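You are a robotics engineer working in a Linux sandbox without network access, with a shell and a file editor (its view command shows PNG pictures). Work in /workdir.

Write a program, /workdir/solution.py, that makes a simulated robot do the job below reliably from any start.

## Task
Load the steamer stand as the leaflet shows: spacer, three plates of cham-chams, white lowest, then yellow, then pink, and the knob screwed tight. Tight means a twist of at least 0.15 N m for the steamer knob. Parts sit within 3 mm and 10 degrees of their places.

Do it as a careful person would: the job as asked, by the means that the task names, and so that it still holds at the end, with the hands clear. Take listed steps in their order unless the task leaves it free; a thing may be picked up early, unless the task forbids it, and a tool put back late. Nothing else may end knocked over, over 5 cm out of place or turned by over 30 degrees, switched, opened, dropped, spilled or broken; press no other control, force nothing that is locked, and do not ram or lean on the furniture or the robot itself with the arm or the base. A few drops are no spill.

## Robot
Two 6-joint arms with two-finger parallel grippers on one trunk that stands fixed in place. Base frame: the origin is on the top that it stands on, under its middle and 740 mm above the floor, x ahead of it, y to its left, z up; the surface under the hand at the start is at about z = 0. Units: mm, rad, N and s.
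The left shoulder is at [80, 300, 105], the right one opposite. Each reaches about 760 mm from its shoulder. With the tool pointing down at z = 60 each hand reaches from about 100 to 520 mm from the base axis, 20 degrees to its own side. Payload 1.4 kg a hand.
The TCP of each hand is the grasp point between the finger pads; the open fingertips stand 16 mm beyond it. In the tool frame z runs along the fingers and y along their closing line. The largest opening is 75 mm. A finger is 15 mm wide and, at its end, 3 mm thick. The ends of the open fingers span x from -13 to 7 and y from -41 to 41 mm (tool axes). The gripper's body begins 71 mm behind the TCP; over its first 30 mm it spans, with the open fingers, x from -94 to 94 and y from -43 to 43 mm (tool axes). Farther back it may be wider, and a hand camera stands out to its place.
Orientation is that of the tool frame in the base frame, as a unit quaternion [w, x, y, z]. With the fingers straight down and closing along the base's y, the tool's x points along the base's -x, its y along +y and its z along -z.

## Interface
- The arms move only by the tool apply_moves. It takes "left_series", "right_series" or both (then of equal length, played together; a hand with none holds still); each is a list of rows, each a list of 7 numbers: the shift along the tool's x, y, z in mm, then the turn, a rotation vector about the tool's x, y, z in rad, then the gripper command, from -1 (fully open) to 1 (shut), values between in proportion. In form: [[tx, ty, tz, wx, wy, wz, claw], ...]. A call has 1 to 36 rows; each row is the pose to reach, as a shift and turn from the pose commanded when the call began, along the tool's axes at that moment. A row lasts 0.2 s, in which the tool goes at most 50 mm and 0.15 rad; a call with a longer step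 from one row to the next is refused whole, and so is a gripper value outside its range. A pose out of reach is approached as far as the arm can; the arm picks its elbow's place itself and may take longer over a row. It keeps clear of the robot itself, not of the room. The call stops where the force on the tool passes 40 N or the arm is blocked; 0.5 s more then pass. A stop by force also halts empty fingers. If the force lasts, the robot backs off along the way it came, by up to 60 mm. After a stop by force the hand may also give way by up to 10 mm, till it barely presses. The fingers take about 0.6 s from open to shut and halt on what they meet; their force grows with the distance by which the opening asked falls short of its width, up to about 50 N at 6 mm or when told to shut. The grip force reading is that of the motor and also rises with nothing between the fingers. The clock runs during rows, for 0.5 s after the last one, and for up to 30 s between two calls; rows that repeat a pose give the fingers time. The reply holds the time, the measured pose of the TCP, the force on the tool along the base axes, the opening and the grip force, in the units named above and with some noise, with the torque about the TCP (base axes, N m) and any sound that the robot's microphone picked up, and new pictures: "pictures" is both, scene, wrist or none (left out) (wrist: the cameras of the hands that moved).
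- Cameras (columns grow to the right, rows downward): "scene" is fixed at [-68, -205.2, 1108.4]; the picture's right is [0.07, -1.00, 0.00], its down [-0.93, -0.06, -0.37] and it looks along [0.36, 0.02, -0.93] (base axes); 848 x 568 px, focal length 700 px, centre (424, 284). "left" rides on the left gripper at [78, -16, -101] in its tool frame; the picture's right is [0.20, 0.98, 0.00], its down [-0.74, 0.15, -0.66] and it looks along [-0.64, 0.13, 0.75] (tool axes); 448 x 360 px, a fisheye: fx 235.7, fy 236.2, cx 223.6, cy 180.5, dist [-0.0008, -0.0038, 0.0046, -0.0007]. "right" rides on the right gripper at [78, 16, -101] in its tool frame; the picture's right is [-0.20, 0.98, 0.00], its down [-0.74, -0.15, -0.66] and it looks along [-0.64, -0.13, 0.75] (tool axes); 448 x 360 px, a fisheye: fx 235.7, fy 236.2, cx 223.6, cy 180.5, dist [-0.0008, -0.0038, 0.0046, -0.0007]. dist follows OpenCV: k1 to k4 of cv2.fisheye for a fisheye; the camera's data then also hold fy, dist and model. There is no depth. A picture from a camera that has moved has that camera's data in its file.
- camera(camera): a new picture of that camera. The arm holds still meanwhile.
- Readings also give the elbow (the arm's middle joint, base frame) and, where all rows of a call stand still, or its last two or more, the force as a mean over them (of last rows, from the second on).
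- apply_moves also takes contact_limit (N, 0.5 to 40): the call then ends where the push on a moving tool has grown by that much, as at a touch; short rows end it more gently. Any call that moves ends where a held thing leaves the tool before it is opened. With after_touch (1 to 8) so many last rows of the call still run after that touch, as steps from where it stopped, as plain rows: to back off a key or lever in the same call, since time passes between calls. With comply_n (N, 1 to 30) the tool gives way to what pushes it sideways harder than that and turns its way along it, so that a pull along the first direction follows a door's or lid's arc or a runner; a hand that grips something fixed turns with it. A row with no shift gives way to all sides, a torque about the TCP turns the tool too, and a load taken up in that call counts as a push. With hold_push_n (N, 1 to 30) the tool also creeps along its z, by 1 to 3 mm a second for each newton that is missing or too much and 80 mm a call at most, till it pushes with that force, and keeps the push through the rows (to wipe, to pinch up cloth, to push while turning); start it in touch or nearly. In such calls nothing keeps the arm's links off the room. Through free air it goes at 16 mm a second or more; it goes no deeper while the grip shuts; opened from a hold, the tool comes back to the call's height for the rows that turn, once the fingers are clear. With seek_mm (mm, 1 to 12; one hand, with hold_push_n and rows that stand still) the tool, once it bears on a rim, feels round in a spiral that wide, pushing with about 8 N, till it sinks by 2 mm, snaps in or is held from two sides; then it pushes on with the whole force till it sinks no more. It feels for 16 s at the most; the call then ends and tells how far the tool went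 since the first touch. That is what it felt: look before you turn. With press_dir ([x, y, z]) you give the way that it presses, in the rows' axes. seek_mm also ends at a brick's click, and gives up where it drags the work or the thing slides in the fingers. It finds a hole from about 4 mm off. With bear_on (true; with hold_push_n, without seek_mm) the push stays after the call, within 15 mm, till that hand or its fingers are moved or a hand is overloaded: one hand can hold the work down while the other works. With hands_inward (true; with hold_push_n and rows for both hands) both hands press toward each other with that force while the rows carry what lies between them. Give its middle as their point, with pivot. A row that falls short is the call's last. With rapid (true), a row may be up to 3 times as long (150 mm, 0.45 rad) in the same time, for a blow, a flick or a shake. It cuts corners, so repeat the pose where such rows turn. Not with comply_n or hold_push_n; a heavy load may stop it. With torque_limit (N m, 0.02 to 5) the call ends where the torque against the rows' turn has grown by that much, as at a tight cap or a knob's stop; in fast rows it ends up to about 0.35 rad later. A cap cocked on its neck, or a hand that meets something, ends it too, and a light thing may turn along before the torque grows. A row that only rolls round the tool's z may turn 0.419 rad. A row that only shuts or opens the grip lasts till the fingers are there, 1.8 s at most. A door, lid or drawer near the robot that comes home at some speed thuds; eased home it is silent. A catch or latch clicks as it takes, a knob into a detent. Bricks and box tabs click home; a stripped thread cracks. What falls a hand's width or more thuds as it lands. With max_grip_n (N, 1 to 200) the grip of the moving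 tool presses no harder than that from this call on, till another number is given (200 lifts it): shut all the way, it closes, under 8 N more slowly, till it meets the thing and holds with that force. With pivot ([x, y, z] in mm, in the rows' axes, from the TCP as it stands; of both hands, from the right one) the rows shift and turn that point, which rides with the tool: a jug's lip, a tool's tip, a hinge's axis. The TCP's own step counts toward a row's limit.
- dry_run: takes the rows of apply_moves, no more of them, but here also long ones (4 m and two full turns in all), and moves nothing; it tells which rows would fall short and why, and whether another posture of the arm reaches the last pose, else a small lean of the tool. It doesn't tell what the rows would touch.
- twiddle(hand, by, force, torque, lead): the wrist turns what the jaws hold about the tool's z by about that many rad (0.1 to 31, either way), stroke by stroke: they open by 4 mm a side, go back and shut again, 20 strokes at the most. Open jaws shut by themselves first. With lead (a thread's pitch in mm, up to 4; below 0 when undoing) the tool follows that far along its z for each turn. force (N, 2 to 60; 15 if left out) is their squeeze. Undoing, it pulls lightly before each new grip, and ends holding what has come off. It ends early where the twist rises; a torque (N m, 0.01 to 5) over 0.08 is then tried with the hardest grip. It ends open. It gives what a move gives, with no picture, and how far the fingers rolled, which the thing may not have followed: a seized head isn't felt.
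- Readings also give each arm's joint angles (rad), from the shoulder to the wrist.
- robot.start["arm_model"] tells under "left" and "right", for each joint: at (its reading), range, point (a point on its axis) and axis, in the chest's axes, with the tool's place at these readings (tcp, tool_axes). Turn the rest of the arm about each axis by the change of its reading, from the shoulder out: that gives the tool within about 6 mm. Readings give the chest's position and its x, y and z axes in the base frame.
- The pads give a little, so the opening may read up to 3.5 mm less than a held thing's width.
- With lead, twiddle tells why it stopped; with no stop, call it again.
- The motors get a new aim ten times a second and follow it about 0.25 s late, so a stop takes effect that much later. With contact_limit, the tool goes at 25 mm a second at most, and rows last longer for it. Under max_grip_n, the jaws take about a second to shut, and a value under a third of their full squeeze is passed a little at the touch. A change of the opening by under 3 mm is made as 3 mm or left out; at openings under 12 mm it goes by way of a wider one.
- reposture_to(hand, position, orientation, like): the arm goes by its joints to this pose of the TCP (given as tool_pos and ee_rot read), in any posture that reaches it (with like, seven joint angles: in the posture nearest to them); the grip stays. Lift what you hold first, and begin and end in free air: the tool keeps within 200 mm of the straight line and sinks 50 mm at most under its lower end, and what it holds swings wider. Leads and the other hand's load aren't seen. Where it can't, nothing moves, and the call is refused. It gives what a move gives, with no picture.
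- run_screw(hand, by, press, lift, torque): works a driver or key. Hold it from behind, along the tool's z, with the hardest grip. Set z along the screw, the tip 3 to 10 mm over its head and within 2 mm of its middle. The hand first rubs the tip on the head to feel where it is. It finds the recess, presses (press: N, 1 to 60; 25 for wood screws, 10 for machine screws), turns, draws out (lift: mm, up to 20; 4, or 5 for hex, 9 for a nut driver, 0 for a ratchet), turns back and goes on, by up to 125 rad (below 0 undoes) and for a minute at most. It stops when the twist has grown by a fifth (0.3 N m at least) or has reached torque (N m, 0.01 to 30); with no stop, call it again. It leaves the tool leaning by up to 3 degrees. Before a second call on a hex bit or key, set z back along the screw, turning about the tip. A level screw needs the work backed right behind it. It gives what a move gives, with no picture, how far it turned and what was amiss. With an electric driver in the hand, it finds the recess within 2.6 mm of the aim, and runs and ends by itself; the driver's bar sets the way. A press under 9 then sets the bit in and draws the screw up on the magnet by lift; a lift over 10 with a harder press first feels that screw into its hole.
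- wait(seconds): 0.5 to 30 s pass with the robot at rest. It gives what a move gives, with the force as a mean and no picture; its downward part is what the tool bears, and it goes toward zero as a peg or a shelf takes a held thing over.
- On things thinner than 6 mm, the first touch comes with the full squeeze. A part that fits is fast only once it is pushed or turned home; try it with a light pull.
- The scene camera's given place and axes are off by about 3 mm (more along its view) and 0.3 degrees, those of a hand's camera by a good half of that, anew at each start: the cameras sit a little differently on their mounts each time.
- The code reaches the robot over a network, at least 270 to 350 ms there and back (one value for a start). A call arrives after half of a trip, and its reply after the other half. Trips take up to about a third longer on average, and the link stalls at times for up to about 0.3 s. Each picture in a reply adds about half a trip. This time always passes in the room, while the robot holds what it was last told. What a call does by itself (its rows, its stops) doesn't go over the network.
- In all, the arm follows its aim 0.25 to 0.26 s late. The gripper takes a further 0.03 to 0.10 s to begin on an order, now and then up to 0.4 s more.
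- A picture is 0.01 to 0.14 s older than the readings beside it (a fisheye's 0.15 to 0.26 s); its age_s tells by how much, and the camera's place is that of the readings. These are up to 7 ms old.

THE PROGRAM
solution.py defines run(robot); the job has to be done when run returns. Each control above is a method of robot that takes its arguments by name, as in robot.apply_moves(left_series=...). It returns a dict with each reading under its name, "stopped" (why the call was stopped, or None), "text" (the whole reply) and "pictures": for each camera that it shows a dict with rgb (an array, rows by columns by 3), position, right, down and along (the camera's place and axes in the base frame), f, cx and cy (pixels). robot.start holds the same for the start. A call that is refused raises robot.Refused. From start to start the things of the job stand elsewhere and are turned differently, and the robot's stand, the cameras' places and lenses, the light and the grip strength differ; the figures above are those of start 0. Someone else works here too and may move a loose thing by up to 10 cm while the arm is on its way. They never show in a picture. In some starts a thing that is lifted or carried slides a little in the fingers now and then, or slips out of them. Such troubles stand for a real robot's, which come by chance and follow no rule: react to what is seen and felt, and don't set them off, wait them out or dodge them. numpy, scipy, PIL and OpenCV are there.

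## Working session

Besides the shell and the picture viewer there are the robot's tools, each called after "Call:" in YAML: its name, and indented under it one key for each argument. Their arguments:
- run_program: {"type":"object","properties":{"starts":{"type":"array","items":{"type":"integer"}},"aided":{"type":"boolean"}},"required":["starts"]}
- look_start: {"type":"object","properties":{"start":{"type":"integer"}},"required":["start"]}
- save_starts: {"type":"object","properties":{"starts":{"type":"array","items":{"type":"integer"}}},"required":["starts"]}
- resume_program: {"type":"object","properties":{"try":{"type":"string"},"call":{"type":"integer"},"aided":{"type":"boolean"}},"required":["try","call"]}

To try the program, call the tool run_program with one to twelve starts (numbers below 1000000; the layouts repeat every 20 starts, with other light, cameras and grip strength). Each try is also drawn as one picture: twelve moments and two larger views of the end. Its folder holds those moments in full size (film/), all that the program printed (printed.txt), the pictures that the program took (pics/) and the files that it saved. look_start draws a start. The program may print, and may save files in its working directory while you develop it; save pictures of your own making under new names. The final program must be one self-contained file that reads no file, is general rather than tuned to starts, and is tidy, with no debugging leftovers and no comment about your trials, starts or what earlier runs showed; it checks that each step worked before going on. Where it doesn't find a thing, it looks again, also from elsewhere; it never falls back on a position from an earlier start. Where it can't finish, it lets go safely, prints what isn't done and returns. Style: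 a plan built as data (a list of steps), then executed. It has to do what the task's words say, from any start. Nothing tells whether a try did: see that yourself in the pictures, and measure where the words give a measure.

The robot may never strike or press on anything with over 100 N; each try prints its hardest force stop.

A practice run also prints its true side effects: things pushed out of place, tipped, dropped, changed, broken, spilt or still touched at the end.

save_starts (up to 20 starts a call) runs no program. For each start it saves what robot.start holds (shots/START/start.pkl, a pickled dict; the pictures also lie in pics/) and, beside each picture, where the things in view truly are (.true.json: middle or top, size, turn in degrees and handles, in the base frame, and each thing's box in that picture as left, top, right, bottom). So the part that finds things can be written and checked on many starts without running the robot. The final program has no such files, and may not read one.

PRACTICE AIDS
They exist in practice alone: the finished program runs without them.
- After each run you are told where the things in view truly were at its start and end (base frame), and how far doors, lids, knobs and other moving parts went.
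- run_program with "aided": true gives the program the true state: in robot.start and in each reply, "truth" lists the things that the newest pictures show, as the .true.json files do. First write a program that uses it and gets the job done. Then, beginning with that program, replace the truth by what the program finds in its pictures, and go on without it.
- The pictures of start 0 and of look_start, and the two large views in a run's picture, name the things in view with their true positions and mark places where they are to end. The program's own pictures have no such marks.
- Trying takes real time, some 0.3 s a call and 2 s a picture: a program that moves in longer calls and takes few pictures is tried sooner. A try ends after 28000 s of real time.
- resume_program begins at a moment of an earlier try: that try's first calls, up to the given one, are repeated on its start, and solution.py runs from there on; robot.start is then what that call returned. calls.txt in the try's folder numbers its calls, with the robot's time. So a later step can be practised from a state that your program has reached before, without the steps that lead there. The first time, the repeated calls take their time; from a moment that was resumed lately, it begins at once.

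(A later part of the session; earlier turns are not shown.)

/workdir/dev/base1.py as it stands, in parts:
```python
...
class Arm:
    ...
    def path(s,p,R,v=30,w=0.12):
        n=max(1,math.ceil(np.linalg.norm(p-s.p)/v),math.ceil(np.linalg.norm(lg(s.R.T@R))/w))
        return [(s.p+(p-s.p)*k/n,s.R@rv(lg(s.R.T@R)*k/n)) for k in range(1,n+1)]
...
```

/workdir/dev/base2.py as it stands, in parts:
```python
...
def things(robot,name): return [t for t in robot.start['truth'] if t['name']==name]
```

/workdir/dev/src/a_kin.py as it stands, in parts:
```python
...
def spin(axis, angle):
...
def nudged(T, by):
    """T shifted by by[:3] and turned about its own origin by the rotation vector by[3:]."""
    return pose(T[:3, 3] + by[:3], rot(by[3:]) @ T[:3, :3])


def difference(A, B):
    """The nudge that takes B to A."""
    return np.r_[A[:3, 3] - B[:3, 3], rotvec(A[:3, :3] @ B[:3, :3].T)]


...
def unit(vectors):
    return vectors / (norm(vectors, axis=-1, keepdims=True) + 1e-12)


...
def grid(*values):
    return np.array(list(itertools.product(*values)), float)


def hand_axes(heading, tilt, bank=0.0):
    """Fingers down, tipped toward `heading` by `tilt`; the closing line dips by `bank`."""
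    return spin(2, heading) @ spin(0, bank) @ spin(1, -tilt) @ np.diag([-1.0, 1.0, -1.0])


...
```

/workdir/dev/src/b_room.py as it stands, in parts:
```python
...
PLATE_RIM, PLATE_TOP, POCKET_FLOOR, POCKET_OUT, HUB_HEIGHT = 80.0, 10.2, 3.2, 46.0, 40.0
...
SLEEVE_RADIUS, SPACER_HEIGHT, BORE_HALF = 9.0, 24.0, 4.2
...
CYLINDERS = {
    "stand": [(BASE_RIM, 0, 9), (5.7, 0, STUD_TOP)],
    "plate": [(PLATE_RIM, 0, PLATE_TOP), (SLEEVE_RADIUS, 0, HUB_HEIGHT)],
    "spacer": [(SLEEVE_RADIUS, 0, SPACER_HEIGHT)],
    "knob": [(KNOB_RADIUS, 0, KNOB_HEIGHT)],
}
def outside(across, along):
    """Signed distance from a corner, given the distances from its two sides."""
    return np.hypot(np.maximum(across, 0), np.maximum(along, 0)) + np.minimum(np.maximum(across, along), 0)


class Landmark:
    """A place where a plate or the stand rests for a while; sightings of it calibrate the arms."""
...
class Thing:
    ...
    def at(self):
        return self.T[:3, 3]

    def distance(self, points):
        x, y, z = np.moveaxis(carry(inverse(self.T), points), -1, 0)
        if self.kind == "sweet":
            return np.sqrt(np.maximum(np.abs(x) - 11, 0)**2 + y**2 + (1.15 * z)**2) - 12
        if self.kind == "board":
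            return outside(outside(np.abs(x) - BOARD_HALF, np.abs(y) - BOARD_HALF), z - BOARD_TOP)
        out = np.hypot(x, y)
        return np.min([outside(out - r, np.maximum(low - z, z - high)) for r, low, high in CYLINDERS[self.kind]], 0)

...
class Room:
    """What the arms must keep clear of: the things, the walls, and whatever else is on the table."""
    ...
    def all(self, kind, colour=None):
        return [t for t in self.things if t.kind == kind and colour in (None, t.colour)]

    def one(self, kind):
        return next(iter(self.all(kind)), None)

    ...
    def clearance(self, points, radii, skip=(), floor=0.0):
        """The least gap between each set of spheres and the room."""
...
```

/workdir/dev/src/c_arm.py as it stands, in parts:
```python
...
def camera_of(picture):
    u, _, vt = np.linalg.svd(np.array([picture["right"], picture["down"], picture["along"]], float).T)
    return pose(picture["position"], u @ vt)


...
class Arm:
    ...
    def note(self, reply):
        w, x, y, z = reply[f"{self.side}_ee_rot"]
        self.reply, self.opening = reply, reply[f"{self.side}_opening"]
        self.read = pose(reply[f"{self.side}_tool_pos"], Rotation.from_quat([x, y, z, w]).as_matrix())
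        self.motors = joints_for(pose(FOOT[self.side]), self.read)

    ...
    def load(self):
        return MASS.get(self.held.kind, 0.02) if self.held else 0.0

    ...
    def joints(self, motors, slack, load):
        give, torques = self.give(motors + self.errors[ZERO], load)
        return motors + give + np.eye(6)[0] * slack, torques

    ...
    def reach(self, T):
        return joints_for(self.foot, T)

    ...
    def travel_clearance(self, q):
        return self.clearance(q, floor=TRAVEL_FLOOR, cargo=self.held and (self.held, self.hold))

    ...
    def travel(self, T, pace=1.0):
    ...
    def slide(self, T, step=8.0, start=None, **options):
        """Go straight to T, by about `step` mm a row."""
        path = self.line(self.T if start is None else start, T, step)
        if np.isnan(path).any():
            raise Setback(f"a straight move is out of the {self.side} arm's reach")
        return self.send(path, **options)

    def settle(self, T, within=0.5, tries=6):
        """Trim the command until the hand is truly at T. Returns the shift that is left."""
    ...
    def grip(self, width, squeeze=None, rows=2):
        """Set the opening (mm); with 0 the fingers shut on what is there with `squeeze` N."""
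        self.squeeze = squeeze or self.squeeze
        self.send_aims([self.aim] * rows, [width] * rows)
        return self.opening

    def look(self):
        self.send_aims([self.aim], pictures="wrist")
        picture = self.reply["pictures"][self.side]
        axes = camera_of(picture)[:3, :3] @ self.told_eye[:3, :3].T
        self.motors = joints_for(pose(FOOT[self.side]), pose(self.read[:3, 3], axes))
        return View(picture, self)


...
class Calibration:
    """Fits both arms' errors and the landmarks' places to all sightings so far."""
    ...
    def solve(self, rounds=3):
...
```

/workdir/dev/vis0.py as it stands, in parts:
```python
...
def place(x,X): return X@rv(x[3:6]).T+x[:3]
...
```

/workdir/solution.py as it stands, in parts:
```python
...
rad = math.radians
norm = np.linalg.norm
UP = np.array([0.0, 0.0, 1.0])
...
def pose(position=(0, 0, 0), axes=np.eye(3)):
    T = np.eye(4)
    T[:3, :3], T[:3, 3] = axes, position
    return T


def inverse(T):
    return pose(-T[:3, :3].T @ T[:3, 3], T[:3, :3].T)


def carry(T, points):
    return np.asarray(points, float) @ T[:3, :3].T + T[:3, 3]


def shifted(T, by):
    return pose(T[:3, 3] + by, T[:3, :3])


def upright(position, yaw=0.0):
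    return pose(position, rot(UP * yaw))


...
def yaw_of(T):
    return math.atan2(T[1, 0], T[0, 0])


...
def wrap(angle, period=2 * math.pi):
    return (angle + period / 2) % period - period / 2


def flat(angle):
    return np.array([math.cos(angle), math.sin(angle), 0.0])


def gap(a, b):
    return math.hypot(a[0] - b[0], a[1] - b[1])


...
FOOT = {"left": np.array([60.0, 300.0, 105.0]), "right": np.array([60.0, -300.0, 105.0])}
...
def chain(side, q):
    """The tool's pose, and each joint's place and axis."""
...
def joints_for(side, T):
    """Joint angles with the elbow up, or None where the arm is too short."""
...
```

View /workdir/dev/v/a.png

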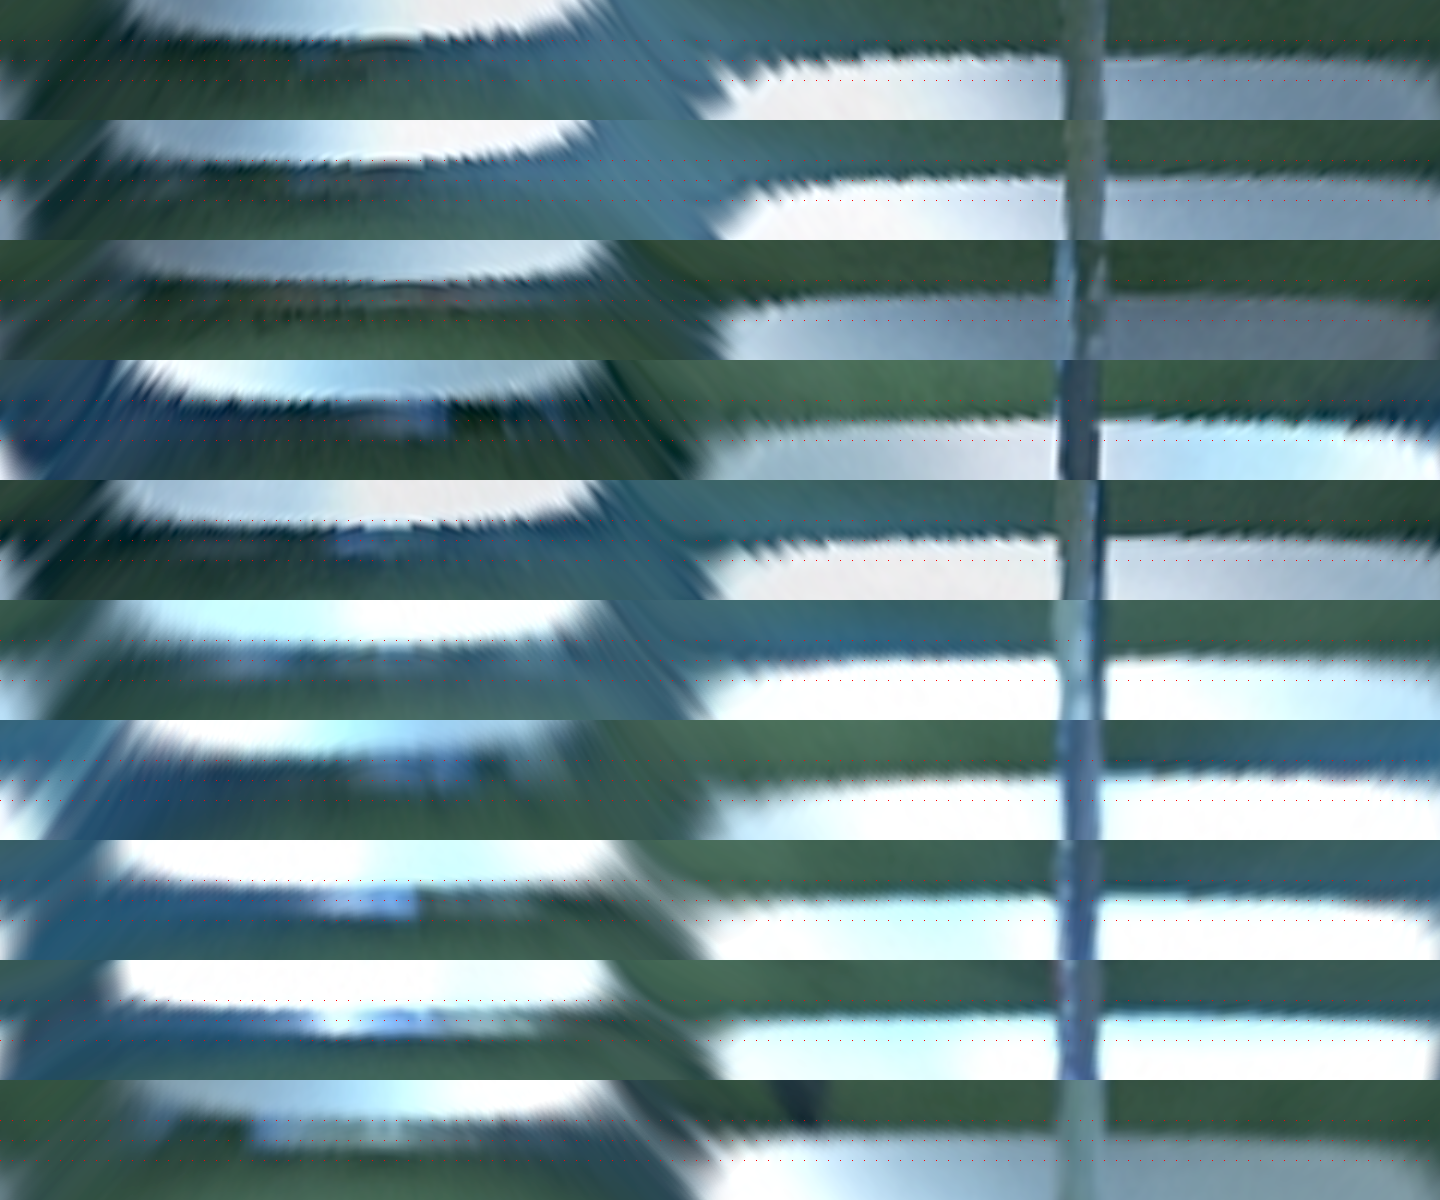

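```bash
cd /workdir/dev; cat > src/d_view.py <<'E'


# ---------------------------------------------------------------- pictures

FINGER = np.array([(8, -1, 17), (-8, -1, 17), (8, 4, 17), (9, 7, -5), (9, 30, -50), (9, 0, -55),
                   (-90, 1, -48), (-90, 30, -48)], float)


def blur(image, sigma):
    return cv2.GaussianBlur(image, (0, 0), sigma)


class View:
    """A picture from a hand's camera, and where it was taken from."""

    def __init__(self, picture, arm):
        self.lens, self.arm, self.state = picture, arm, arm.state
        self.rgb = picture["rgb"].astype("float32")
        self.soft = blur(self.rgb, 0.6)
        self.logs = np.log(self.soft + 10)
        smooth = np.log(blur(self.rgb, 1.0) + 6)
        self.green = smooth[..., 1] - (smooth[..., 0] + smooth[..., 2]) / 2
        bright = np.log(self.rgb.mean(2) + 8)
        self.specks = blur(bright, 1.8) - blur(bright, 0.8)
        self.pixels = np.stack(np.meshgrid(*map(np.arange, self.rgb.shape[1::-1])), -1).astype(float)
        self.update()
        self.free = self.past_the_hand(arm.opening)

    def update(self):
        """Take up the newest calibration."""
        self.tool = chain(self.arm.foot, self.arm.joints(*self.state)[0])[0]
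        self.T = self.tool @ self.arm.eye
        self.at = self.T[:3, 3]

    def past_the_hand(self, opening):
        free = (norm(self.pixels - (self.lens["cx"], self.lens["cy"]), axis=-1) < 245).astype("uint8")
        parts = [(FINGER + (0, opening / 2, 0)) * (1, sign, 1) for sign in (1, -1)]
        parts.append(grid((-90, 9), (-opening / 2 - 32, opening / 2 + 32), (-46, -140)))
        for part in parts:
            self.hide(free, carry(self.tool, part))
        return cv2.erode(free, np.ones((7, 7), "uint8"), borderValue=0)

    def hide(self, mask, corners):
        share = np.linspace(0, 1, 8)[:, None, None, None]
        points = (corners[:, None] * share + corners * (1 - share)).reshape(-1, 3)
        cv2.fillConvexPoly(mask, cv2.convexHull(self.project(points).astype("int32")), 0)

    def bend(self, angle):
        k, square = self.lens["dist"], angle**2
        return 1 + square * (k[0] + square * (k[1] + square * (k[2] + square * k[3])))

    def project(self, points):
        X, lens = (points - self.at) @ self.T[:3, :3], self.lens
        out = np.hypot(X[..., 0], X[..., 1]) + 1e-9
        angle = np.minimum(np.arctan2(out, X[..., 2]), 1.5)
        return (lens["cx"], lens["cy"]) + X[..., :2] * (angle * self.bend(angle) / out)[..., None] * (lens["f"], lens["fy"])

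    def rays(self, uv):
        lens = self.lens
        offset = (uv - (lens["cx"], lens["cy"])) / (lens["f"], lens["fy"])
        angle = norm(offset, axis=-1, keepdims=True)
        angle = angle / self.bend(angle)
        return np.concatenate([unit(offset) * np.sin(angle), np.cos(angle)], -1) @ self.T[:3, :3].T

    def on_level(self, uv, height):
        rays = self.rays(uv)
        return self.at + rays * (height - self.at[2]) / np.minimum(rays[..., 2:], -1e-3)

    def pick(self, image, uv, order=1):
        if image.ndim == 3:
            return np.stack([self.pick(image[..., k], uv, order) for k in range(image.shape[2])], -1)
        return ndimage.map_coordinates(image, [uv[..., 1], uv[..., 0]], order=order, mode="nearest")

    def shows(self, uv):
        return self.pick(self.free, uv, 0) > 0

    def across(self, points, along, outward):
        """The pixels of points on a contour, and its normals in the picture."""
        uv = self.project(points)
        normal = unit((self.project(points + 0.1 * along) - uv)[:, ::-1] * (1, -1))
        return uv, normal * np.sign(((self.project(points + 0.1 * outward) - uv) * normal).sum(1))[:, None]

    def edges(self, image, uv, normal, width, sign):
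        """The steepest rise (sign 1), fall (-1) or change (0) within `width` px along each normal."""
        steps = np.arange(-width - 0.5, width + 0.6, 0.5)
        profile = self.pick(image, uv[:, None] + normal[:, None] * steps[:, None])
        slope = profile[:, 2:] - profile[:, :-2]
        slope = sign * slope if sign else norm(np.atleast_3d(slope), axis=2)
        best, row = slope[:, 1:-1].argmax(1) + 1, np.arange(len(uv))
        a, b, c = (slope[row, best + k] for k in (-1, 0, 1))
        found = uv + normal * (steps[best + 1] + 0.25 * np.clip((a - c) / np.minimum(a - 2 * b + c, -1e-9), -2, 2))[:, None]
        return found, b * ((b >= a) & (b >= c) & self.shows(found))

    def spots(self, uv, width):
        """The darkest speck within `width` px of each pixel."""
        steps = np.arange(-width, width + 0.01, 0.125)
        around = grid(steps, steps)
        depth = self.pick(self.specks, uv[:, None] + around, 3)
        best = around[depth.argmax(1)]
        return uv + best, depth.max(1) * (np.abs(best).max(1) < width - 0.1) * self.shows(uv)


class Fit:
    """A pose fitted to features, each a point of the thing that should lie on a line in a picture."""

    def __init__(self, T, features, views, widths, stray, noise=0.5, swell=0.3):
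        """features(view, T, width) gives named groups of (points, normals, pixels, 1 on an outline else 0)."""
        self.T, guess, self.swell = T, T, 0.0
        firmness = np.zeros((7, 7))
        firmness[:6, :6] = np.linalg.inv(stray) if np.ndim(stray) == 2 else np.diag(np.asarray(stray, float)**-2)
        firmness[6, 6] = swell**-2
        for width in widths:
            groups = [(view, name, *group) for view in views for name, group in features(view, self.T, width).items()]
            outline = np.concatenate([np.full(len(group[2]), group[5]) for group in groups])

            def misses(T):
                return np.concatenate([((view.project(carry(T, X)) - uv) * normal).sum(1)
                                       for view, _, X, normal, uv, _ in groups])

            for _ in range(4):
                miss = misses(self.T)
                J = np.column_stack([(misses(nudged(self.T, d)) - miss) * 1e4 for d in np.eye(6) * 1e-4] + [outline])
                miss = miss + self.swell * outline
                weight = 1 / (1 + (miss / max(0.5, width / 4))**2) / noise**2
                spread = np.linalg.inv(J.T @ (weight[:, None] * J) + firmness)
                step = -spread @ (J.T @ (weight * miss) + firmness @ np.r_[difference(self.T, guess), self.swell])
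                self.T, self.swell = nudged(self.T, step[:6]), self.swell + step[6]
        names = np.concatenate([[group[1]] * len(group[2]) for group in groups])
        self.spread, self.at = spread[:6, :6], self.T[:3, 3]
        self.met = {group[1]: int(((names == group[1]) & (np.abs(miss) < 0.8)).sum()) for group in groups}


def circle(radius, height, count):
    outward = flat(np.arange(count) * 2 * math.pi / count)
    return radius * outward + height * UP, outward


def fourfold(points):
    return np.vstack([points @ spin(2, k * QUARTER).T for k in range(4)])


def level_edge(view, T, shape, image, width, sign, least, outline=0):
    """Features on an edge that runs level in the thing's own frame."""
    X, outward = shape
    uv, normal = view.across(carry(T, X), np.cross(UP, outward) @ T[:3, :3].T, outward @ T[:3, :3].T)
    found, strength = view.edges(image, uv, normal, width, sign)
    keep = strength > least
    return X[keep], normal[keep], found[keep], outline


def loose(shift, height, lean, yaw=10.0):
    return np.array([shift, shift, height, lean, lean, yaw])
E
cat > src/e_parts.py <<'E'


# ---------------------------------------------------------------- plates and the stand in a picture

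DOTS = fourfold(grid(45.85 + 7.98 * np.arange(-2, 3), (-4.5, 4.5), [POCKET_FLOOR]))
BASE_FACE = (58.9, 8.0)


def bore(height):
    return (fourfold(grid([BORE_HALF], np.linspace(-2.5, 2.5, 5), [height])),
            fourfold(np.tile([1.0, 0, 0], (5, 1))))


def seek_disc(view, T, radius, height, shifts):
    """Of the shifts, the one that best lays a disc on something that stands out from the green table."""
    X, outward = circle(radius, height, 60)
    X, outward = carry(T, X), outward @ T[:3, :3].T
    normal = view.across(X, np.cross(T[:3, 2], outward), outward)[1]
    uv = view.project(X + shifts[:, None])
    seen = view.shows(uv)
    step = np.clip(view.pick(view.green, uv + 2.5 * normal) - view.pick(view.green, uv - 2.5 * normal), -0.15, 0.15)
    return shifted(T, shifts[((step * seen).sum(1) / (seen.sum(1) + 10)).argmax()])


def disc_edge(view, T, radius, height, width):
    image, least = (view.logs[..., 2], 0.03) if width > 3 else (view.soft[..., 2], 2)
    return level_edge(view, T, circle(radius, height, 120), image, width, -1, least, 1)


def plate_rim(view, T, width):
    return {"rim": disc_edge(view, T, PLATE_RIM, PLATE_TOP, max(width, 2.5))}


def plate_dots(view, T, width):
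    found, depth = view.spots(view.project(carry(T, DOTS)), min(width, 2))
    keep = depth > 0.008
    return np.repeat(DOTS[keep], 2, 0), np.tile(np.eye(2), (keep.sum(), 1)), np.repeat(found[keep], 2, 0), 0


def plate_features(view, T, width):
    features = plate_rim(view, T, width) | {"dots": plate_dots(view, T, width)}
    if width < 2:
        features["bore"] = level_edge(view, T, bore(HUB_HEIGHT), view.soft[..., 1], 3, 1, 8)
    return features


def plate_turned(view, T):
    """T turned about its axis so that the rows of steam holes fall on dark specks, and how well they do."""
    turns = rad(np.arange(-45, 45, 0.5))
    uv = view.project(carry(T @ upright((0, 0, 0), turns), DOTS))[:, None] + grid(*[range(-3, 4)] * 2)[:, None]
    score = (np.clip(view.pick(view.specks, uv), -0.05, 0.04) * view.shows(uv)).mean(2).max(1)
    return T @ upright((0, 0, 0), turns[score.argmax()]), score.max()


def fit_plate(view, T, doubt):
    """A plate on the table within about `doubt` mm of T."""
    steps = np.arange(-doubt, doubt + 1, 3)
    T = seek_disc(view, T, PLATE_RIM, PLATE_TOP, grid(steps, steps, np.arange(-2, 3) * doubt / 5))
    rim = Fit(T, plate_rim, [view], (7, 4, 2.5), loose(20, 20, 0.1, 0.01))
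    if rim.met["rim"] < 35:
        return None
    fit = Fit(plate_turned(view, rim.T)[0], plate_features, [view], (2, 1.5, 1.25), loose(20, 20, 0.1))
    return fit if fit.met["rim"] >= 35 and fit.met["dots"] >= 24 else None


def rod_scores(view, T, low, width):
    """How well the rod's edges show, for each turn of it and each sideways shift of its two ends."""
    toward = unit((view.at - T[:3, 3]) * (1, 1, 0))
    side = np.cross(T[:3, 2], toward)
    heights, offsets = np.linspace(low, ROD_TOP - 3, 40), np.arange(-width - 7, width + 7.01, 0.125)
    axis = carry(T, heights[:, None] * UP)
    uv = view.project(axis[:, None] + offsets[:, None] * side)
    strip = ndimage.uniform_filter1d(view.pick(view.logs, uv), 3, axis=0)
    slope = norm(np.gradient(ndimage.gaussian_filter1d(strip, 2, axis=1), axis=1), axis=2) * 8
    slope = np.sqrt(slope + 0.01) * view.shows(uv).all(1)[:, None]
    ends, turns = grid(*[np.arange(-width, width + 0.01, 0.25)] * 2), rad(np.arange(0, 90, 2.0))
    share = np.linspace(0, 1, len(heights))
    index = np.round((ends[:, :1] * (1 - share) + ends[:, 1:] * share + width) * 8).astype(int)
    profile = slope[np.arange(len(heights))[:, None], index[..., None] + np.arange(113)].mean(1)
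    facing = turns + QUARTER / 2 - math.atan2(toward[1], toward[0])
    corners = np.round(56 + 8 * 5.5 * np.sin(wrap(facing, QUARTER)[:, None] + (-QUARTER, 0, QUARTER))).astype(int)
    inner = np.minimum(np.abs(corners[:, 1:2] - corners[:, ::2]).min(1) / 16, 1)
    a, b, c = np.moveaxis(profile[:, corners], -1, 0)
    score = a + c + 0.7 * inner * (b - np.median(profile[:, 32:81], axis=1)[:, None])
    return score, turns, ends, axis[[0, -1]], side, view.shows(uv).all(1).mean()


def rod_line(view, T, low, width):
    """Features for the rod's axis from the height `low` up."""
    score, _, ends, axis, side, seen = rod_scores(view, T, low, width)
    best = ends[score.max(1).argmax()]
    count = 12 if seen > 0.5 and np.abs(best).max() < width else 0
    share = np.linspace(0, 1, count)[:, None]
    X = axis[0] + share * (axis[1] - axis[0])
    uv, normal = view.across(X + (best[0] + share * (best[1] - best[0])) * side, T[:3, 2], side)
    return carry(inverse(T), X), normal, uv, 0


def fit_stand(view, T, doubt):
    """The bare stand within about `doubt` mm of T."""
    steps = np.arange(-doubt, doubt + 1, 3)
    T = seek_disc(view, T, *BASE_FACE, grid(steps, steps, np.arange(-2, 3) * doubt / 5))

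    def base(view, T, width):
        return {"rim": disc_edge(view, T, *BASE_FACE, width)}

    def whole(view, T, width):
        return base(view, T, 2.5) | {"rod": rod_line(view, T, BASE_TOP + SPACER_HEIGHT + 8, width)}

    rim = Fit(T, base, [view], (7, 4, 2.5), loose(20, 20, doubt / 400, 0.01), swell=0.5)
    if rim.met["rim"] < 45:
        return None
    fit = Fit(rim.T, whole, [view], (6, 2), loose(20, 20, 0.1), swell=0.5)
    return fit if fit.met["rim"] >= 45 else None
E
cat > build.py <<'E'
import glob,sys
parts=[f for f in sorted(glob.glob('/workdir/dev/src/*.py')) if not(len(sys.argv)>1 and f.endswith('z_run.py'))]
src=''.join(open(f).read() for f in parts)
open('/workdir/dev/core.py','w').write(src)
open('/workdir/solution.py','w').write(src+''.join('\n'+open('/workdir/dev/'+f).read() for f in sys.argv[1:]))
E
python3 build.py; cat > t20.py <<'E'
from core import *
import pickle,time
np.set_printoptions(suppress=True,precision=2,linewidth=200)
TR={5:[(229,271,-91),(471,510,52),(453,276,-89),(359,69,-86)],6:[(262,272,-32),(419,518,-91),(530,283,-138),(331,65,175)]}
class R: pass
for st in (5,6):
    d=pickle.load(open(f'../runs/006_start{st}/log.pkl','rb')); r=R(); r.start=d['start']; room=Room(); A=Arm(r,'left',room); cal=Calibration([A])
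    marks=[Landmark(upright([x,y,0],rad(a)),0) for x,y,a in TR[st]]; SV=[]
    for i,l in enumerate(d['log']):
        if not l.get('cam'):
            Q=joints_for(pose(FOOT['left']),np.array(l['path'])); sw=np.sign(Q[-1,0]-Q[0,0]); continue
        if l['tag']=='plate' and i%8: continue
        A.note(l['r']); p=l['r']['pictures']['left']; A.motors=joints_for(pose(FOOT['left']),camera_of(p)@inverse(A.told_eye)); A.swing=A.motors[0]-sw
        v=View(p,A)
        for j,m in enumerate(marks):
            if norm(v.at-m.T[:3,3])>400 or v.shows(v.project(carry(m.T,circle(70,8,30)[0]))).mean()<.5: continue
            t=time.time(); f=(fit_plate if j<3 else fit_stand)(v,m.T,30 if i<20 else 9); t=time.time()-t
            if f is None: print(i,j,'fail'); continue
            D=difference(f.T,m.T); print(i,j,D[:3],np.degrees(D[3:5]),f.met,'sw %.2f'%f.swell,np.sqrt(np.diag(f.spread))[:5]*[1,1,1,57,57],'%.2fs'%t)
            if not any(s[2] is m for s in cal.sightings) and j<3: m.place[2]=yaw_of(f.T)
            cal.add(v,m,f.T,f.spread); cal.solve(); v.update()
            if j==3: SV.append(v)
    print([m.place*[1,1,57.3] for m in marks]); e=A.errors; print(np.degrees(e[:6]),e[6:9],np.degrees(e[9:11]),e[11:14],np.degrees(e[14:]))
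    tot=0
    for v in SV:
        v.update(); s,turns,*_=rod_scores(v,marks[3].T,20,1.0); s=s.max(0); tot=tot+s; print(np.degrees(turns[s.argmax()]).round(),'%.2f'%(s.max()-s.mean()),end=' | ')
    print('all',np.degrees(turns[tot.argmax()]),'true',TR[st][3][2]%90)
E
python3 t20.py
```

```text
8 0 [ 2.76 -7.07  0.11] [ 0.16 -4.27] {'rim': 93, 'dots': 52, 'bore': 16} sw 0.15 [0.06 0.19 0.29 0.12 0.12] 0.11s
8 2 [-3.48 -8.55 -0.11] [-0.04 -0.27] {'rim': 61, 'dots': 35, 'bore': 0} sw -0.02 [0.77 0.71 0.8  0.19 0.2 ] 0.08s
16 0 [ 0.2  -0.76  0.62] [-0.05  0.38] {'rim': 103, 'dots': 42, 'bore': 16} sw 0.10 [0.07 0.29 0.44 0.14 0.13] 0.08s
16 2 [-0.22 -0.11  0.21] [ 0.06 -0.17] {'rim': 78, 'dots': 47, 'bore': 19} sw 0.00 [0.62 0.42 0.53 0.15 0.17] 0.08s
24 0 [0.41 0.21 0.98] [-0.38  0.19] {'rim': 103, 'dots': 76, 'bore': 20} sw 0.20 [0.05 0.1  0.32 0.14 0.14] 0.07s
24 2 [-0.53  0.16  1.24] [ 0.04 -0.1 ] {'rim': 62, 'dots': 33, 'bore': 8} sw 0.09 [0.86 0.21 0.81 0.26 0.21] 0.06s
32 1 fail
32 2 [ 0.73 -0.72 -0.56] [-0.05  0.09] {'rim': 90, 'dots': 52, 'bore': 20} sw 0.17 [0.26 0.06 0.26 0.11 0.12] 0.06s
40 2 [ 0.93 -0.33  0.09] [-0.06 -0.19] {'rim': 106, 'dots': 39, 'bore': 10} sw 0.11 [0.33 0.33 0.42 0.13 0.13] 0.06s
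48 0 [ 1.48 -1.21  1.26] [-0.41  0.11] {'rim': 74, 'dots': 52, 'bore': 20} sw 0.32 [0.55 0.35 0.4  0.14 0.14] 0.07s
48 1 fail
48 2 [ 0.21  0.36 -0.25] [-0.27  0.28] {'rim': 95, 'dots': 64, 'bore': 20} sw 0.18 [0.05 0.16 0.23 0.12 0.09] 0.07s
56 0 [ 1.1   0.51 -0.88] [0.3  0.03] {'rim': 63, 'dots': 45, 'bore': 20} sw 0.20 [0.41 0.42 0.63 0.18 0.2 ] 0.06s
56 2 [-0.07  0.03  0.17] [-0.32  0.03] {'rim': 115, 'dots': 60, 'bore': 18} sw 0.31 [0.13 0.23 0.47 0.17 0.15] 0.07s
64 1 [-1.16 -0.7   0.91] [ 0.08 -0.03] {'rim': 100, 'dots': 62, 'bore': 15} sw 0.13 [0.15 0.16 0.2  0.09 0.09] 0.07s
72 1 [ 0.05 -0.33 -0.01] [ 0.11 -0.03] {'rim': 65, 'dots': 53, 'bore': 17} sw 0.04 [0.13 0.54 0.37 0.19 0.14] 0.06s
75 2 [-0.69  0.39  0.39] [ 0.25 -0.02] {'rim': 112, 'dots': 44, 'bore': 20} sw 0.09 [0.64 0.31 0.56 0.12 0.14] 0.06s
75 3 fail
77 3 fail
79 3 [-0.32 -3.8  -2.64] [-0.12 -0.23] {'rim': 111, 'rod': 12} sw -0.04 [1.56 4.52 3.93 0.36 0.18] 0.10s
81 3 fail
83 0 [-0.51 -2.14  1.28] [-0.15  0.43] {'rim': 89, 'dots': 35, 'bore': 20} sw 0.12 [0.25 0.75 0.61 0.16 0.15] 0.06s
83 3 fail
85 0 [ 0.03 -0.46  0.31] [0.02 0.25] {'rim': 73, 'dots': 36, 'bore': 20} sw 0.12 [0.25 0.56 0.65 0.17 0.19] 0.06s
85 3 fail
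87 2 [-0.86 -1.01  0.18] [-0.01  0.15] {'rim': 96, 'dots': 35, 'bore': 20} sw 0.11 [0.85 0.54 0.83 0.18 0.18] 0.06s
87 3 fail
89 2 [-0.58 -0.18  0.79] [ 0.04 -0.1 ] {'rim': 112, 'dots': 45, 'bore': 19} sw 0.11 [0.65 0.26 0.62 0.13 0.15] 0.06s
89 3 fail
[array([227.73, 268.96, -90.76]), array([469.77, 508.96,  52.25]), array([451.16, 275.32, -88.53]), array([357.63,  68.82, 642.65])]
[ 0.06 -0.45 -0.69  4.94 -0.92  0.59] [18.58  1.56 -8.48] [-0.22 -0.61] [-0.91 -0.29 -0.97] [ 0.06 -0.09  0.01  0.07  0.1   0.34  0.5 ]
30.0 0.09 | all 29.999999999999996 true 4
8 0 [-3.69  3.94 -1.12] [1.23 0.99] {'rim': 108, 'dots': 80, 'bore': 20} sw -0.09 [0.08 0.1  0.36 0.15 0.15] 0.08s
16 0 [ 4.22 -1.26  0.52] [ 0.33 -0.11] {'rim': 97, 'dots': 76, 'bore': 20} sw -0.18 [0.09 0.06 0.22 0.1  0.11] 0.08s
24 0 [ 1.21 -0.11  0.58] [-0.28 -0.07] {'rim': 73, 'dots': 51, 'bore': 20} sw 0.12 [0.12 0.4  0.35 0.18 0.14] 0.06s
32 2 [-0.4  -1.07 -0.69] [-0.    0.42] {'rim': 120, 'dots': 47, 'bore': 20} sw 0.03 [0.29 0.31 0.34 0.11 0.11] 0.06s
40 2 [-0.29  0.3  -0.15] [ 0.23 -0.05] {'rim': 101, 'dots': 62, 'bore': 18} sw -0.13 [0.27 0.08 0.18 0.07 0.1 ] 0.07s
48 1 fail
48 2 [0.23 0.33 0.22] [0.04 0.07] {'rim': 108, 'dots': 63, 'bore': 17} sw -0.16 [0.19 0.13 0.22 0.09 0.09] 0.06s
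56 2 [ 0.49 -0.02 -0.02] [0.   0.04] {'rim': 119, 'dots': 74, 'bore': 19} sw -0.14 [0.18 0.21 0.43 0.14 0.14] 0.06s
64 0 [-0.22  1.29  0.2 ] [0.01 0.11] {'rim': 74, 'dots': 50, 'bore': 20} sw -0.02 [0.23 1.03 0.64 0.18 0.17] 0.06s
64 1 [ 1.41 -0.83  0.36] [-0.07  0.01] {'rim': 109, 'dots': 80, 'bore': 20} sw -0.10 [0.12 0.11 0.29 0.12 0.12] 0.07s
72 0 fail
72 1 [ 0.11  0.06 -0.13] [-0.1   0.11] {'rim': 99, 'dots': 80, 'bore': 20} sw -0.03 [0.1  0.12 0.25 0.12 0.12] 0.06s
75 0 [-0.3   0.42  0.28] [0.32 0.14] {'rim': 80, 'dots': 61, 'bore': 19} sw -0.04 [0.3  0.45 0.49 0.16 0.16] 0.07s
75 3 [ 0.47  0.5  -2.31] [0.14 0.24] {'rim': 117, 'rod': 12} sw 0.02 [10.28  0.48 10.63  0.58  0.36] 0.19s
77 0 [-0.26  0.1   0.29] [0.06 0.22] {'rim': 69, 'dots': 50, 'bore': 19} sw -0.04 [0.36 0.41 0.47 0.17 0.16] 0.07s
77 3 fail
79 0 [-0.04 -0.19  0.26] [0.11 0.11] {'rim': 107, 'dots': 31, 'bore': 20} sw 0.04 [0.47 1.05 0.64 0.17 0.13] 0.06s
79 3 [ 3.32  1.1  -2.67] [0.03 0.05] {'rim': 118, 'rod': 12} sw -0.04 [12.65  6.1  10.54  0.16  0.32] 0.09s
81 3 [0.42 5.14 4.87] [0.14 0.05] {'rim': 114, 'rod': 12} sw 0.13 [ 1.1  12.2  14.07  0.33  0.09] 0.09s
83 3 [ 4.83 -2.27 -5.39] [-0.28 -0.06] {'rim': 118, 'rod': 12} sw -0.03 [10.34  5.59 10.75  0.47  0.5 ] 0.10s
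85 3 fail
87 3 fail
89 0 [-0.2  -0.28  0.46] [0.02 0.16] {'rim': 73, 'dots': 55, 'bore': 20} sw -0.07 [0.29 0.44 0.61 0.18 0.19] 0.06s
89 3 [ 3.49 -0.41 -4.42] [-0.23  0.29] {'rim': 118, 'rod': 12} sw -0.00 [10.26  1.27 14.21  0.44  0.46] 0.09s
[array([262.97, 271.99, -31.97]), array([420.47, 517.33, -90.86]), array([ 530.21,  282.08, -138.11]), array([330.25,  65.48, 154.86])]
[ 0.14 -0.03 -0.   -0.86 -1.65 -2.72] [-2.02  5.64 -2.17] [ 0.2  -1.12] [ 1.07 -0.41  0.07] [-0.02 -0.08  0.    0.06  0.09  0.28  0.48]
80.0 0.16 | 84.0 0.14 | 70.0 0.24 | 78.0 0.18 | 78.0 0.29 | all 78.0 true 85
```

```bash
cd /workdir/dev; python3 - <<'E'
import re
s=open('src/e_parts.py').read()
s=s.replace("fit = Fit(rim.T, whole, [view], (6, 2), loose(20, 20, 0.1), swell=0.5)","fit = Fit(rim.T, whole, [view], (6, 2), loose(20, 20, 0.1, 0.01), swell=0.5)\n    fit.spread[5, 5] = 100")
open('src/e_parts.py','w').write(s)
E
python3 build.py; python3 t20.py | grep -v '^[0-9]* [012] '
```

```text
75 3 [-0.08 -1.84 -1.81] [-0.19 -0.29] {'rim': 117, 'rod': 12} sw -0.02 [1.47 0.91 2.1  0.17 0.26] 0.18s
77 3 [ 0.78 -1.37 -1.78] [-0.07 -0.18] {'rim': 119, 'rod': 12} sw 0.01 [0.15 1.54 2.2  0.31 0.08] 0.09s
79 3 [-0.19 -0.33 -0.64] [-0.2  -0.16] {'rim': 118, 'rod': 12} sw -0.04 [0.83 2.02 1.98 0.31 0.15] 0.10s
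81 3 [-0.36  0.93 -2.14] [-2.79 -1.51] {'rim': 91, 'rod': 12} sw 0.13 [0.96 2.01 1.53 0.31 0.17] 0.11s
83 3 [ 2.57  0.13 -2.32] [-0.53  0.24] {'rim': 108, 'rod': 8} sw 0.04 [1.84 0.56 2.03 0.13 0.3 ] 0.10s
85 3 [ 1.44 -0.5  -2.16] [-0.43  0.28] {'rim': 108, 'rod': 12} sw 0.00 [1.87 0.11 2.34 0.09 0.32] 0.10s
87 3 [ 0.86 -0.99 -1.91] [-0.24  0.17] {'rim': 118, 'rod': 12} sw 0.00 [1.71 0.57 2.65 0.14 0.31] 0.09s
89 3 [ 0.71 -0.87 -1.58] [ 0.27 -0.72] {'rim': 118, 'rod': 7} sw 0.01 [1.57 1.18 2.43 0.22 0.27] 0.10s
[array([227.65, 268.88, -90.71]), array([469.64, 509.15,  52.3 ]), array([451.15, 275.41, -88.48]), array([357.98,  67.78, -85.92])]
[ 0.1  -0.38 -0.62  4.98 -0.94  0.57] [18.4   1.45 -8.04] [-0.22 -0.62] [-0.87 -0.31 -0.59] [ 0.04 -0.09  0.01  0.07  0.06  0.37  0.44]
80.0 0.20 | 80.0 0.16 | 30.0 0.09 | 16.0 0.04 | 32.0 0.08 | 82.0 0.12 | 86.0 0.14 | 78.0 0.11 | all 80.0 true 4
75 3 [ 2.4   0.37 -4.26] [0.01 0.23] {'rim': 118, 'rod': 12} sw 0.01 [1.98 0.1  2.28 0.08 0.32] 0.14s
77 3 [ 3.87 -0.24 -3.82] [-0.07  0.07] {'rim': 118, 'rod': 12} sw 0.00 [1.93 0.26 1.98 0.09 0.31] 0.09s
79 3 [ 3.79  1.52 -3.45] [-0.02  0.13] {'rim': 117, 'rod': 12} sw -0.01 [2.14 1.02 2.   0.17 0.31] 0.12s
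81 3 [-0.53 -3.07 -4.19] [ 0.08 -0.17] {'rim': 118, 'rod': 12} sw 0.01 [0.19 1.82 2.34 0.31 0.08] 0.10s
83 3 [ 2.45 -1.33 -3.09] [-0.17 -0.05] {'rim': 118, 'rod': 12} sw -0.03 [1.8  0.94 2.09 0.16 0.29] 0.09s
85 3 [ 1.79 -1.84 -3.91] [0.11 0.09] {'rim': 117, 'rod': 12} sw -0.01 [0.88 1.27 2.07 0.25 0.18] 0.09s
87 3 [ 0.47 -2.12 -4.15] [0.07 0.13] {'rim': 119, 'rod': 12} sw 0.00 [0.11 1.35 2.13 0.3  0.08] 0.09s
89 3 [ 2.7  -0.54 -3.68] [-0.33  0.2 ] {'rim': 118, 'rod': 12} sw -0.00 [1.71 0.23 2.63 0.09 0.34] 0.10s
[array([262.99, 271.84, -31.87]), array([420.12, 517.44, -90.76]), array([ 530.16,  282.37, -138.  ]), array([330.99,  65.47, 175.16])]
[ 0.23 -0.06  0.03 -0.87 -1.64 -2.72] [-2.08  5.09 -2.05] [ 0.17 -1.05] [ 0.98 -0.41 -0.04] [-0.04 -0.07  0.    0.06  0.08  0.29  0.52]
80.0 0.16 | 76.0 0.19 | 84.0 0.14 | 70.0 0.25 | 78.0 0.18 | 76.0 0.23 | 80.0 0.30 | 78.0 0.28 | all 78.0 true 85
```

```bash
cd /workdir/dev; sed -i 's/BASE_FACE = (58.9, 8.0)/BASE_FACE = (58.1, 8.0)/' src/e_parts.py; python3 - <<'E'
s=open('src/b_room.py').read()
s=s.replace('''    "spacer": [(SLEEVE''','''    "tray": [(PLATE_RIM, 0, POCKET_FLOOR - 2), (SLEEVE_RADIUS, 0, HUB_HEIGHT)],
    "spacer": [(SLEEVE''')
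s=s.replace('''        out = np.hypot(x, y)
        return np.min([outside(out - r, np.maximum(low - z, z - high)) for r, low, high in CYLINDERS[self.kind]], 0)''','''        out, shape = np.hypot(x, y), CYLINDERS["tray" if self.kind == "plate" and self.fitted else self.kind]
        return np.min([outside(out - r, np.maximum(low - z, z - high)) for r, low, high in shape], 0)''')
open('src/b_room.py','w').write(s)
E
cat > src/g_choose.py <<'E'


# ---------------------------------------------------------------- choosing how to stand and how to hold

GRIP_HEIGHT = {"spacer": 21.0, "plate": 33.0, "knob": 29.0}
GRIP_WIDTH = {"spacer": 18.0, "plate": 18.0, "knob": 32.0, "sweet": 24.0}
RISE = 45.0


def bearing(arm, point):
    return math.atan2(point[1] - FOOT[arm.side][1], point[0] - FOOT[arm.side][0])


def vantages(arm, point, distances, beyond, skip=()):
    """Clear poses from which the camera has `point` in line with a spot `beyond` the TCP, and their joints."""
    heading, tilt, distance = grid(rad(np.arange(-105, 106, 15)), rad(np.arange(-10, 61, 10)), distances).T
    axes, eye = hand_axes(heading + bearing(arm, point), tilt), arm.eye[:3, 3]
    sight = (axes @ unit(beyond * UP - eye)) * distance[:, None]
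    T = pose(point - sight - axes @ eye, axes)
    q = arm.reach(T)
    good = (arm.leeway(q) > 0.02) & (arm.travel_clearance(q) > TRAVEL_GAP + 2)
    good &= arm.room.clearance(point - sight[:, None] * np.linspace(0.25, 0.9, 20)[:, None], 0, (*skip, arm.held)) > 6
    return T[good], q[good], unit(sight[good])


def round_grasps(thing):
    """Tool poses in the frame of an upright round part, and what each costs."""
    heading, tilt = grid(rad(np.arange(0, 360, 7.5)), rad([15, 20, 25, 30, 35, 40, 45, 50])).T
    return pose(GRIP_HEIGHT[thing.kind] * UP, hand_axes(heading, tilt)), np.abs(tilt - rad(30)) * 4


def sweet_grasps(lengthwise=False):
    """Tool poses in the frame of a cham-cham that lies flat; the fingertips end a little below its middle."""
    heading, tilt, bank = grid(np.array([0, math.pi]) + QUARTER * lengthwise, rad(np.arange(-32, 49, 8)),
                               rad([-24, -16, -8, 0, 8, 16, 24]) * (0.4 if lengthwise else 1)).T
    sideways = 3.0 * np.sin(2 * np.clip(tilt, -0.6, 0.6))
    depth = 5.5 - 7 * np.abs(np.sin(bank))
    on_pad = np.c_[sideways, 0 * tilt, 16 - (depth - np.abs(np.sin(tilt)) * (7 - np.abs(sideways))) / np.cos(tilt)]
    on_pad[:, 2] = np.minimum(on_pad[:, 2], 13)
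    axes = hand_axes(heading, tilt, bank)
    return pose(-(axes @ on_pad[..., None])[..., 0], axes), 2.5 * tilt**2 + 14 * bank**2


def effort(arm, T, opening, skip=(), cargo=None, rise=RISE):
    """What it costs to come straight down to each pose; infinite where that can't be done."""
    cost = np.zeros(len(T))
    for lift in (0, rise, rise / 2):
        alive = np.flatnonzero(np.isfinite(cost))
        q = arm.reach(shifted(T[alive], lift * UP))
        free, leeway = arm.clearance(q, opening, skip, -3, cargo if lift else None), arm.leeway(q)
        cost[alive] += np.where((free > 0.5) & (leeway > 0.015),
                                np.maximum(7 - free, 0)**2 / 20 + np.maximum(0.12 - leeway, 0) * 8, np.inf)
    return cost
E
cat > dbg.py <<'E'
import pickle,time
np.set_printoptions(suppress=True,precision=2,linewidth=200)
VIEWS=[]
def keep(v,tag,**kw):
    a=v.arm; VIEWS.append(dict(tag=tag,pic=v.lens,side=a.side,state=v.state,opening=a.opening,errors=a.errors.copy(),told_eye=a.told_eye,truth=a.reply.get('truth'),
        held=a.held and (a.held.kind,a.held.colour,a.hold),things=[(t.kind,t.colour,t.T.copy(),t.fitted) for t in a.room.things],**kw)); return v
def dump(): pickle.dump(VIEWS,open('views.pkl','wb'))
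def extra(r): return [x for x in r['text'].split('\n') if not x.startswith(('left_','right_','chest','time','left joints','right joints','truth','pictures'))]
def say(a,tag,T=None):
    r=a.reply; print('%-10s'%tag,'t%.0f'%r['time'],'at',a.T[:3,3],'' if T is None else difference(a.T,T)*[1,1,1,57,57,57],'F',r.get(a.side+'_mean force',r[a.side+'_wrist_force']),'Tz',r[a.side+'_ft_torque'][2],'op',a.opening,r[a.side+'_gripper_force'],*extra(r))
KIND={'steamer stand':('stand',84),'spacer sleeve':('spacer',12),'steamer plate':('plate',20),'steamer knob':('knob',16)}
def from_truth(t):
    k,h=KIND.get(t['name'],('sweet',0)); return Thing(k,upright(np.array(t['centre'])-h*UP,rad(t['yaw'])),t['name'].split()[0] if k=='sweet' else None)
def truth(a,name,near=None):
    return [(t['centre'],t['yaw'],t.get('tilt')) for t in a.reply.get('truth',[]) if name in t['name'] and (near is None or gap(t['centre'],near)<70)]
E
cat > x1.py <<'E'
class X:
  def __init__(s,robot):
    s.robot=robot; room=s.room=Room(); s.L=Arm(robot,'left',room); s.R=Arm(robot,'right',room); room.arms=[s.L,s.R]; s.cal=Calibration(room.arms)
    room.things=[from_truth(t) for t in robot.start['truth'] if t['name'] in KIND or 'cham' in t['name']]
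    s.stand=room.one('stand'); room.left_wall=s.stand.at[1]+560
    xs=room.CORNER[0]+np.arange(200)*5.; ys=room.CORNER[1]+np.arange(420)*5.
    room.heights[:]=np.clip((xs[:,None]-535)*2.5,0,260)*(ys<s.stand.at[1]+10)
    for t in room.all('plate')+[s.stand]: t.mark=Landmark(t.T,0); t.true=t.T.copy()
    s.off=np.zeros(3)
  def see(s,a,tag,doubt=9):
    v=keep(a.look(),tag); room=s.room
    for t in a.reply.get('truth',[]):
        if t['name']=='steamer knob' and not room.one('knob'): room.things.append(from_truth(t))
    for t in room.all('plate')+[s.stand]:
        if t.fitted or t is a.held or (t is s.stand and any(p.fitted for p in room.all('plate'))): continue
        if norm(v.at-t.at)>420 or v.shows(v.project(carry(t.T,circle(70,8,30)[0]))).mean()<.5: continue
        f=(fit_plate if t.kind=='plate' else fit_stand)(v,t.T,doubt)
        if f: s.cal.add(v,t.mark,f.T,f.spread)
    s.cal.solve(); v.update()
    for t in room.things:
        if t.mark: t.T=t.mark.T
    return v
  def tour(s,a,point,dist,beyond,n,tag,doubt=9,skip=(),ok=lambda d:d[:,2]<-.6):
    T,q,d=vantages(a,point,dist,beyond,skip); k=ok(d); T,q,d=T[k],q[k],d[k]; seen=[]
    for i in range(n):
        j=(norm((q-a.q)*JOINT_REACH,axis=1).argmin() if not seen else np.min([norm(d-d[j],axis=1)+.1*norm(q-q[j],axis=1) for j in seen],0).argmax()); seen.append(j)
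        a.travel(T[j]); s.see(a,tag,doubt)
  def pick(s,a,t,yaw=None,tilt=None,squeeze=30):
    G,c=round_grasps(t); w=GRIP_WIDTH[t.kind]+16
    if tilt is not None: c=c+20*np.abs(np.arccos(-G[:,2,2])-rad(tilt))
    c=c+effort(a,t.T@G,w,[t]); best=np.full(len(G),np.inf)
    for k in range(4): best=np.minimum(best,effort(a,upright([*s.stand.at[:2],150],s.yaw+k*QUARTER)@G,w,[t,s.stand],rise=32))
    g=G[(c+best).argmin()]; T=t.T@g
    a.grip(w); a.travel(shifted(T,RISE*UP)); s.see(a,'pre_'+t.kind); T=t.T@g
    a.slide(shifted(T,8*UP)); a.settle(shifted(T,8*UP),1); a.slide(T,4); a.settle(T,1)
    a.grip(0,squeeze,6); say(a,'grip '+t.kind,T); a.held,a.hold=t,inverse(a.T)@t.T; t.mark=None
    a.slide(shifted(T,RISE*UP)); v=keep(a.look(),'held_'+t.kind); say(a,'lifted')
    if t.kind=='plate':
        f=fit_plate(v,v.tool@a.hold,3)
        if f: print('in hand',difference(f.T,v.tool@a.hold)*[1,1,1,57,57,57],f.met); a.hold=inverse(v.tool)@f.T
  def thread(s,a,seat,dyaw=0,dxy=(0,0,0)):
    t=a.held; H=inverse(a.hold); C=np.array([upright(np.r_[s.stand.at[:2],150]+dxy,s.yaw+rad(dyaw)+k*QUARTER)@H for k in range(4)])
    T=C[effort(a,C,a.opening,[t,s.stand],rise=32).argmin()]; at=lambda z:shifted(T,(z-150)*UP)
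    zs=np.arange(150,seat-1,-2.); free=a.clearance(a.reach(np.array([at(z) for z in zs])),a.opening+8,[x for x in s.room.things if x is not s.stand]); low=zs[np.argmax(np.r_[free<-1,True])-1]
    a.travel(at(188)); keep(a.look(),'over_'+t.kind); a.slide(at(171),4); a.settle(at(171),.4); say(a,'over',at(171)); keep(a.look(),'tip_'+t.kind); z0=171
    for z in (163,154,146,low):
        a.slide(at(z),2 if z>140 else 6,start=at(z0)); z0=z; say(a,'z%d'%z,at(z))
        if a.T[2,3]-at(z)[2,3]>4: keep(a.look(),'stuck'); print('STUCK'); return False
    keep(a.look(),'low_'+t.kind); a.grip(a.opening+14,200,3); say(a,'open'); t.T=upright([*s.stand.at[:2],seat],s.yaw); t.fitted=True; a.held=None
    a.slide(at(150)); a.grip(75); keep(a.look(),'after_'+t.kind); return True
  def resync(s,a,tag,n=2):
    s.tour(a,s.stand.at+UP*max([20]+[t.at[2]+20 for t in s.room.things if t.fitted]),[200,240],40,n,tag,skip=[t for t in s.room.things if t.fitted]+[s.stand],ok=lambda d:d[:,2]<-.55)
    tr=truth(a,'stand'); print('truth',tr,truth(a,'spacer',s.stand.at),truth(a,'plate',s.stand.at),truth(a,'knob',s.stand.at))
    if tr:
        s.yaw=rad(tr[0][1])
        if gap(tr[0][0],s.stand.true[:3,3])>1.5:
            d=(np.array(tr[0][0])-s.stand.true[:3,3])*[1,1,0]; s.stand.true[:3,3]+=d; s.stand.T=shifted(s.stand.T,d); s.stand.mark=Landmark(s.stand.T,0)
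  def begin(s):
    L=s.L; room=s.room
    for a in (s.L,s.R): p=a.T[:3,3]; a.slide(pose([p[0],p[1],215],hand_axes(bearing(a,p),rad(30))),15)
    s.R.travel(pose([280,-400,230],hand_axes(rad(-25),rad(35))))
    P=sorted(room.all('plate'),key=lambda t:gap(t.at,FOOT['left']))
    s.tour(L,P[0].at,[220,260],70,2,'plate',30); s.tour(L,P[1].at,[200,260],70,3,'plate',15)
    s.tour(L,s.stand.at+100*UP,[130,160],0,3,'rod',skip=[s.stand],ok=lambda d:d[:,2]<-.5)
    off=np.mean([t.at-t.true[:3,3] for t in (P[0],P[1],s.stand)],0); print('off',off,[t.at-t.true[:3,3] for t in (P[0],P[1],s.stand)])
    for t in room.things:
        if not t.mark: t.T=shifted(t.T,off)
    s.yaw=yaw_of(s.stand.true); s.off=off; return P
def run(robot):
  s=X(robot); L=s.L
  try:
    P=s.begin()
    s.pick(L,s.room.one('spacer'))
    if not s.thread(L,12): return
    s.resync(L,'spacer_on')
    for k,p in enumerate(P):
        s.pick(L,p,squeeze=200)
        if not s.thread(L,36+40*k): return
        s.resync(L,'plate_on')
    print('knob',s.room.one('knob') and s.room.one('knob').at)
  finally: dump()
E
python3 build.py dbg.py x1.py; python3 -c "import sys; sys.path.insert(0,'..'); import solution"
```

```text
(no output)
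```

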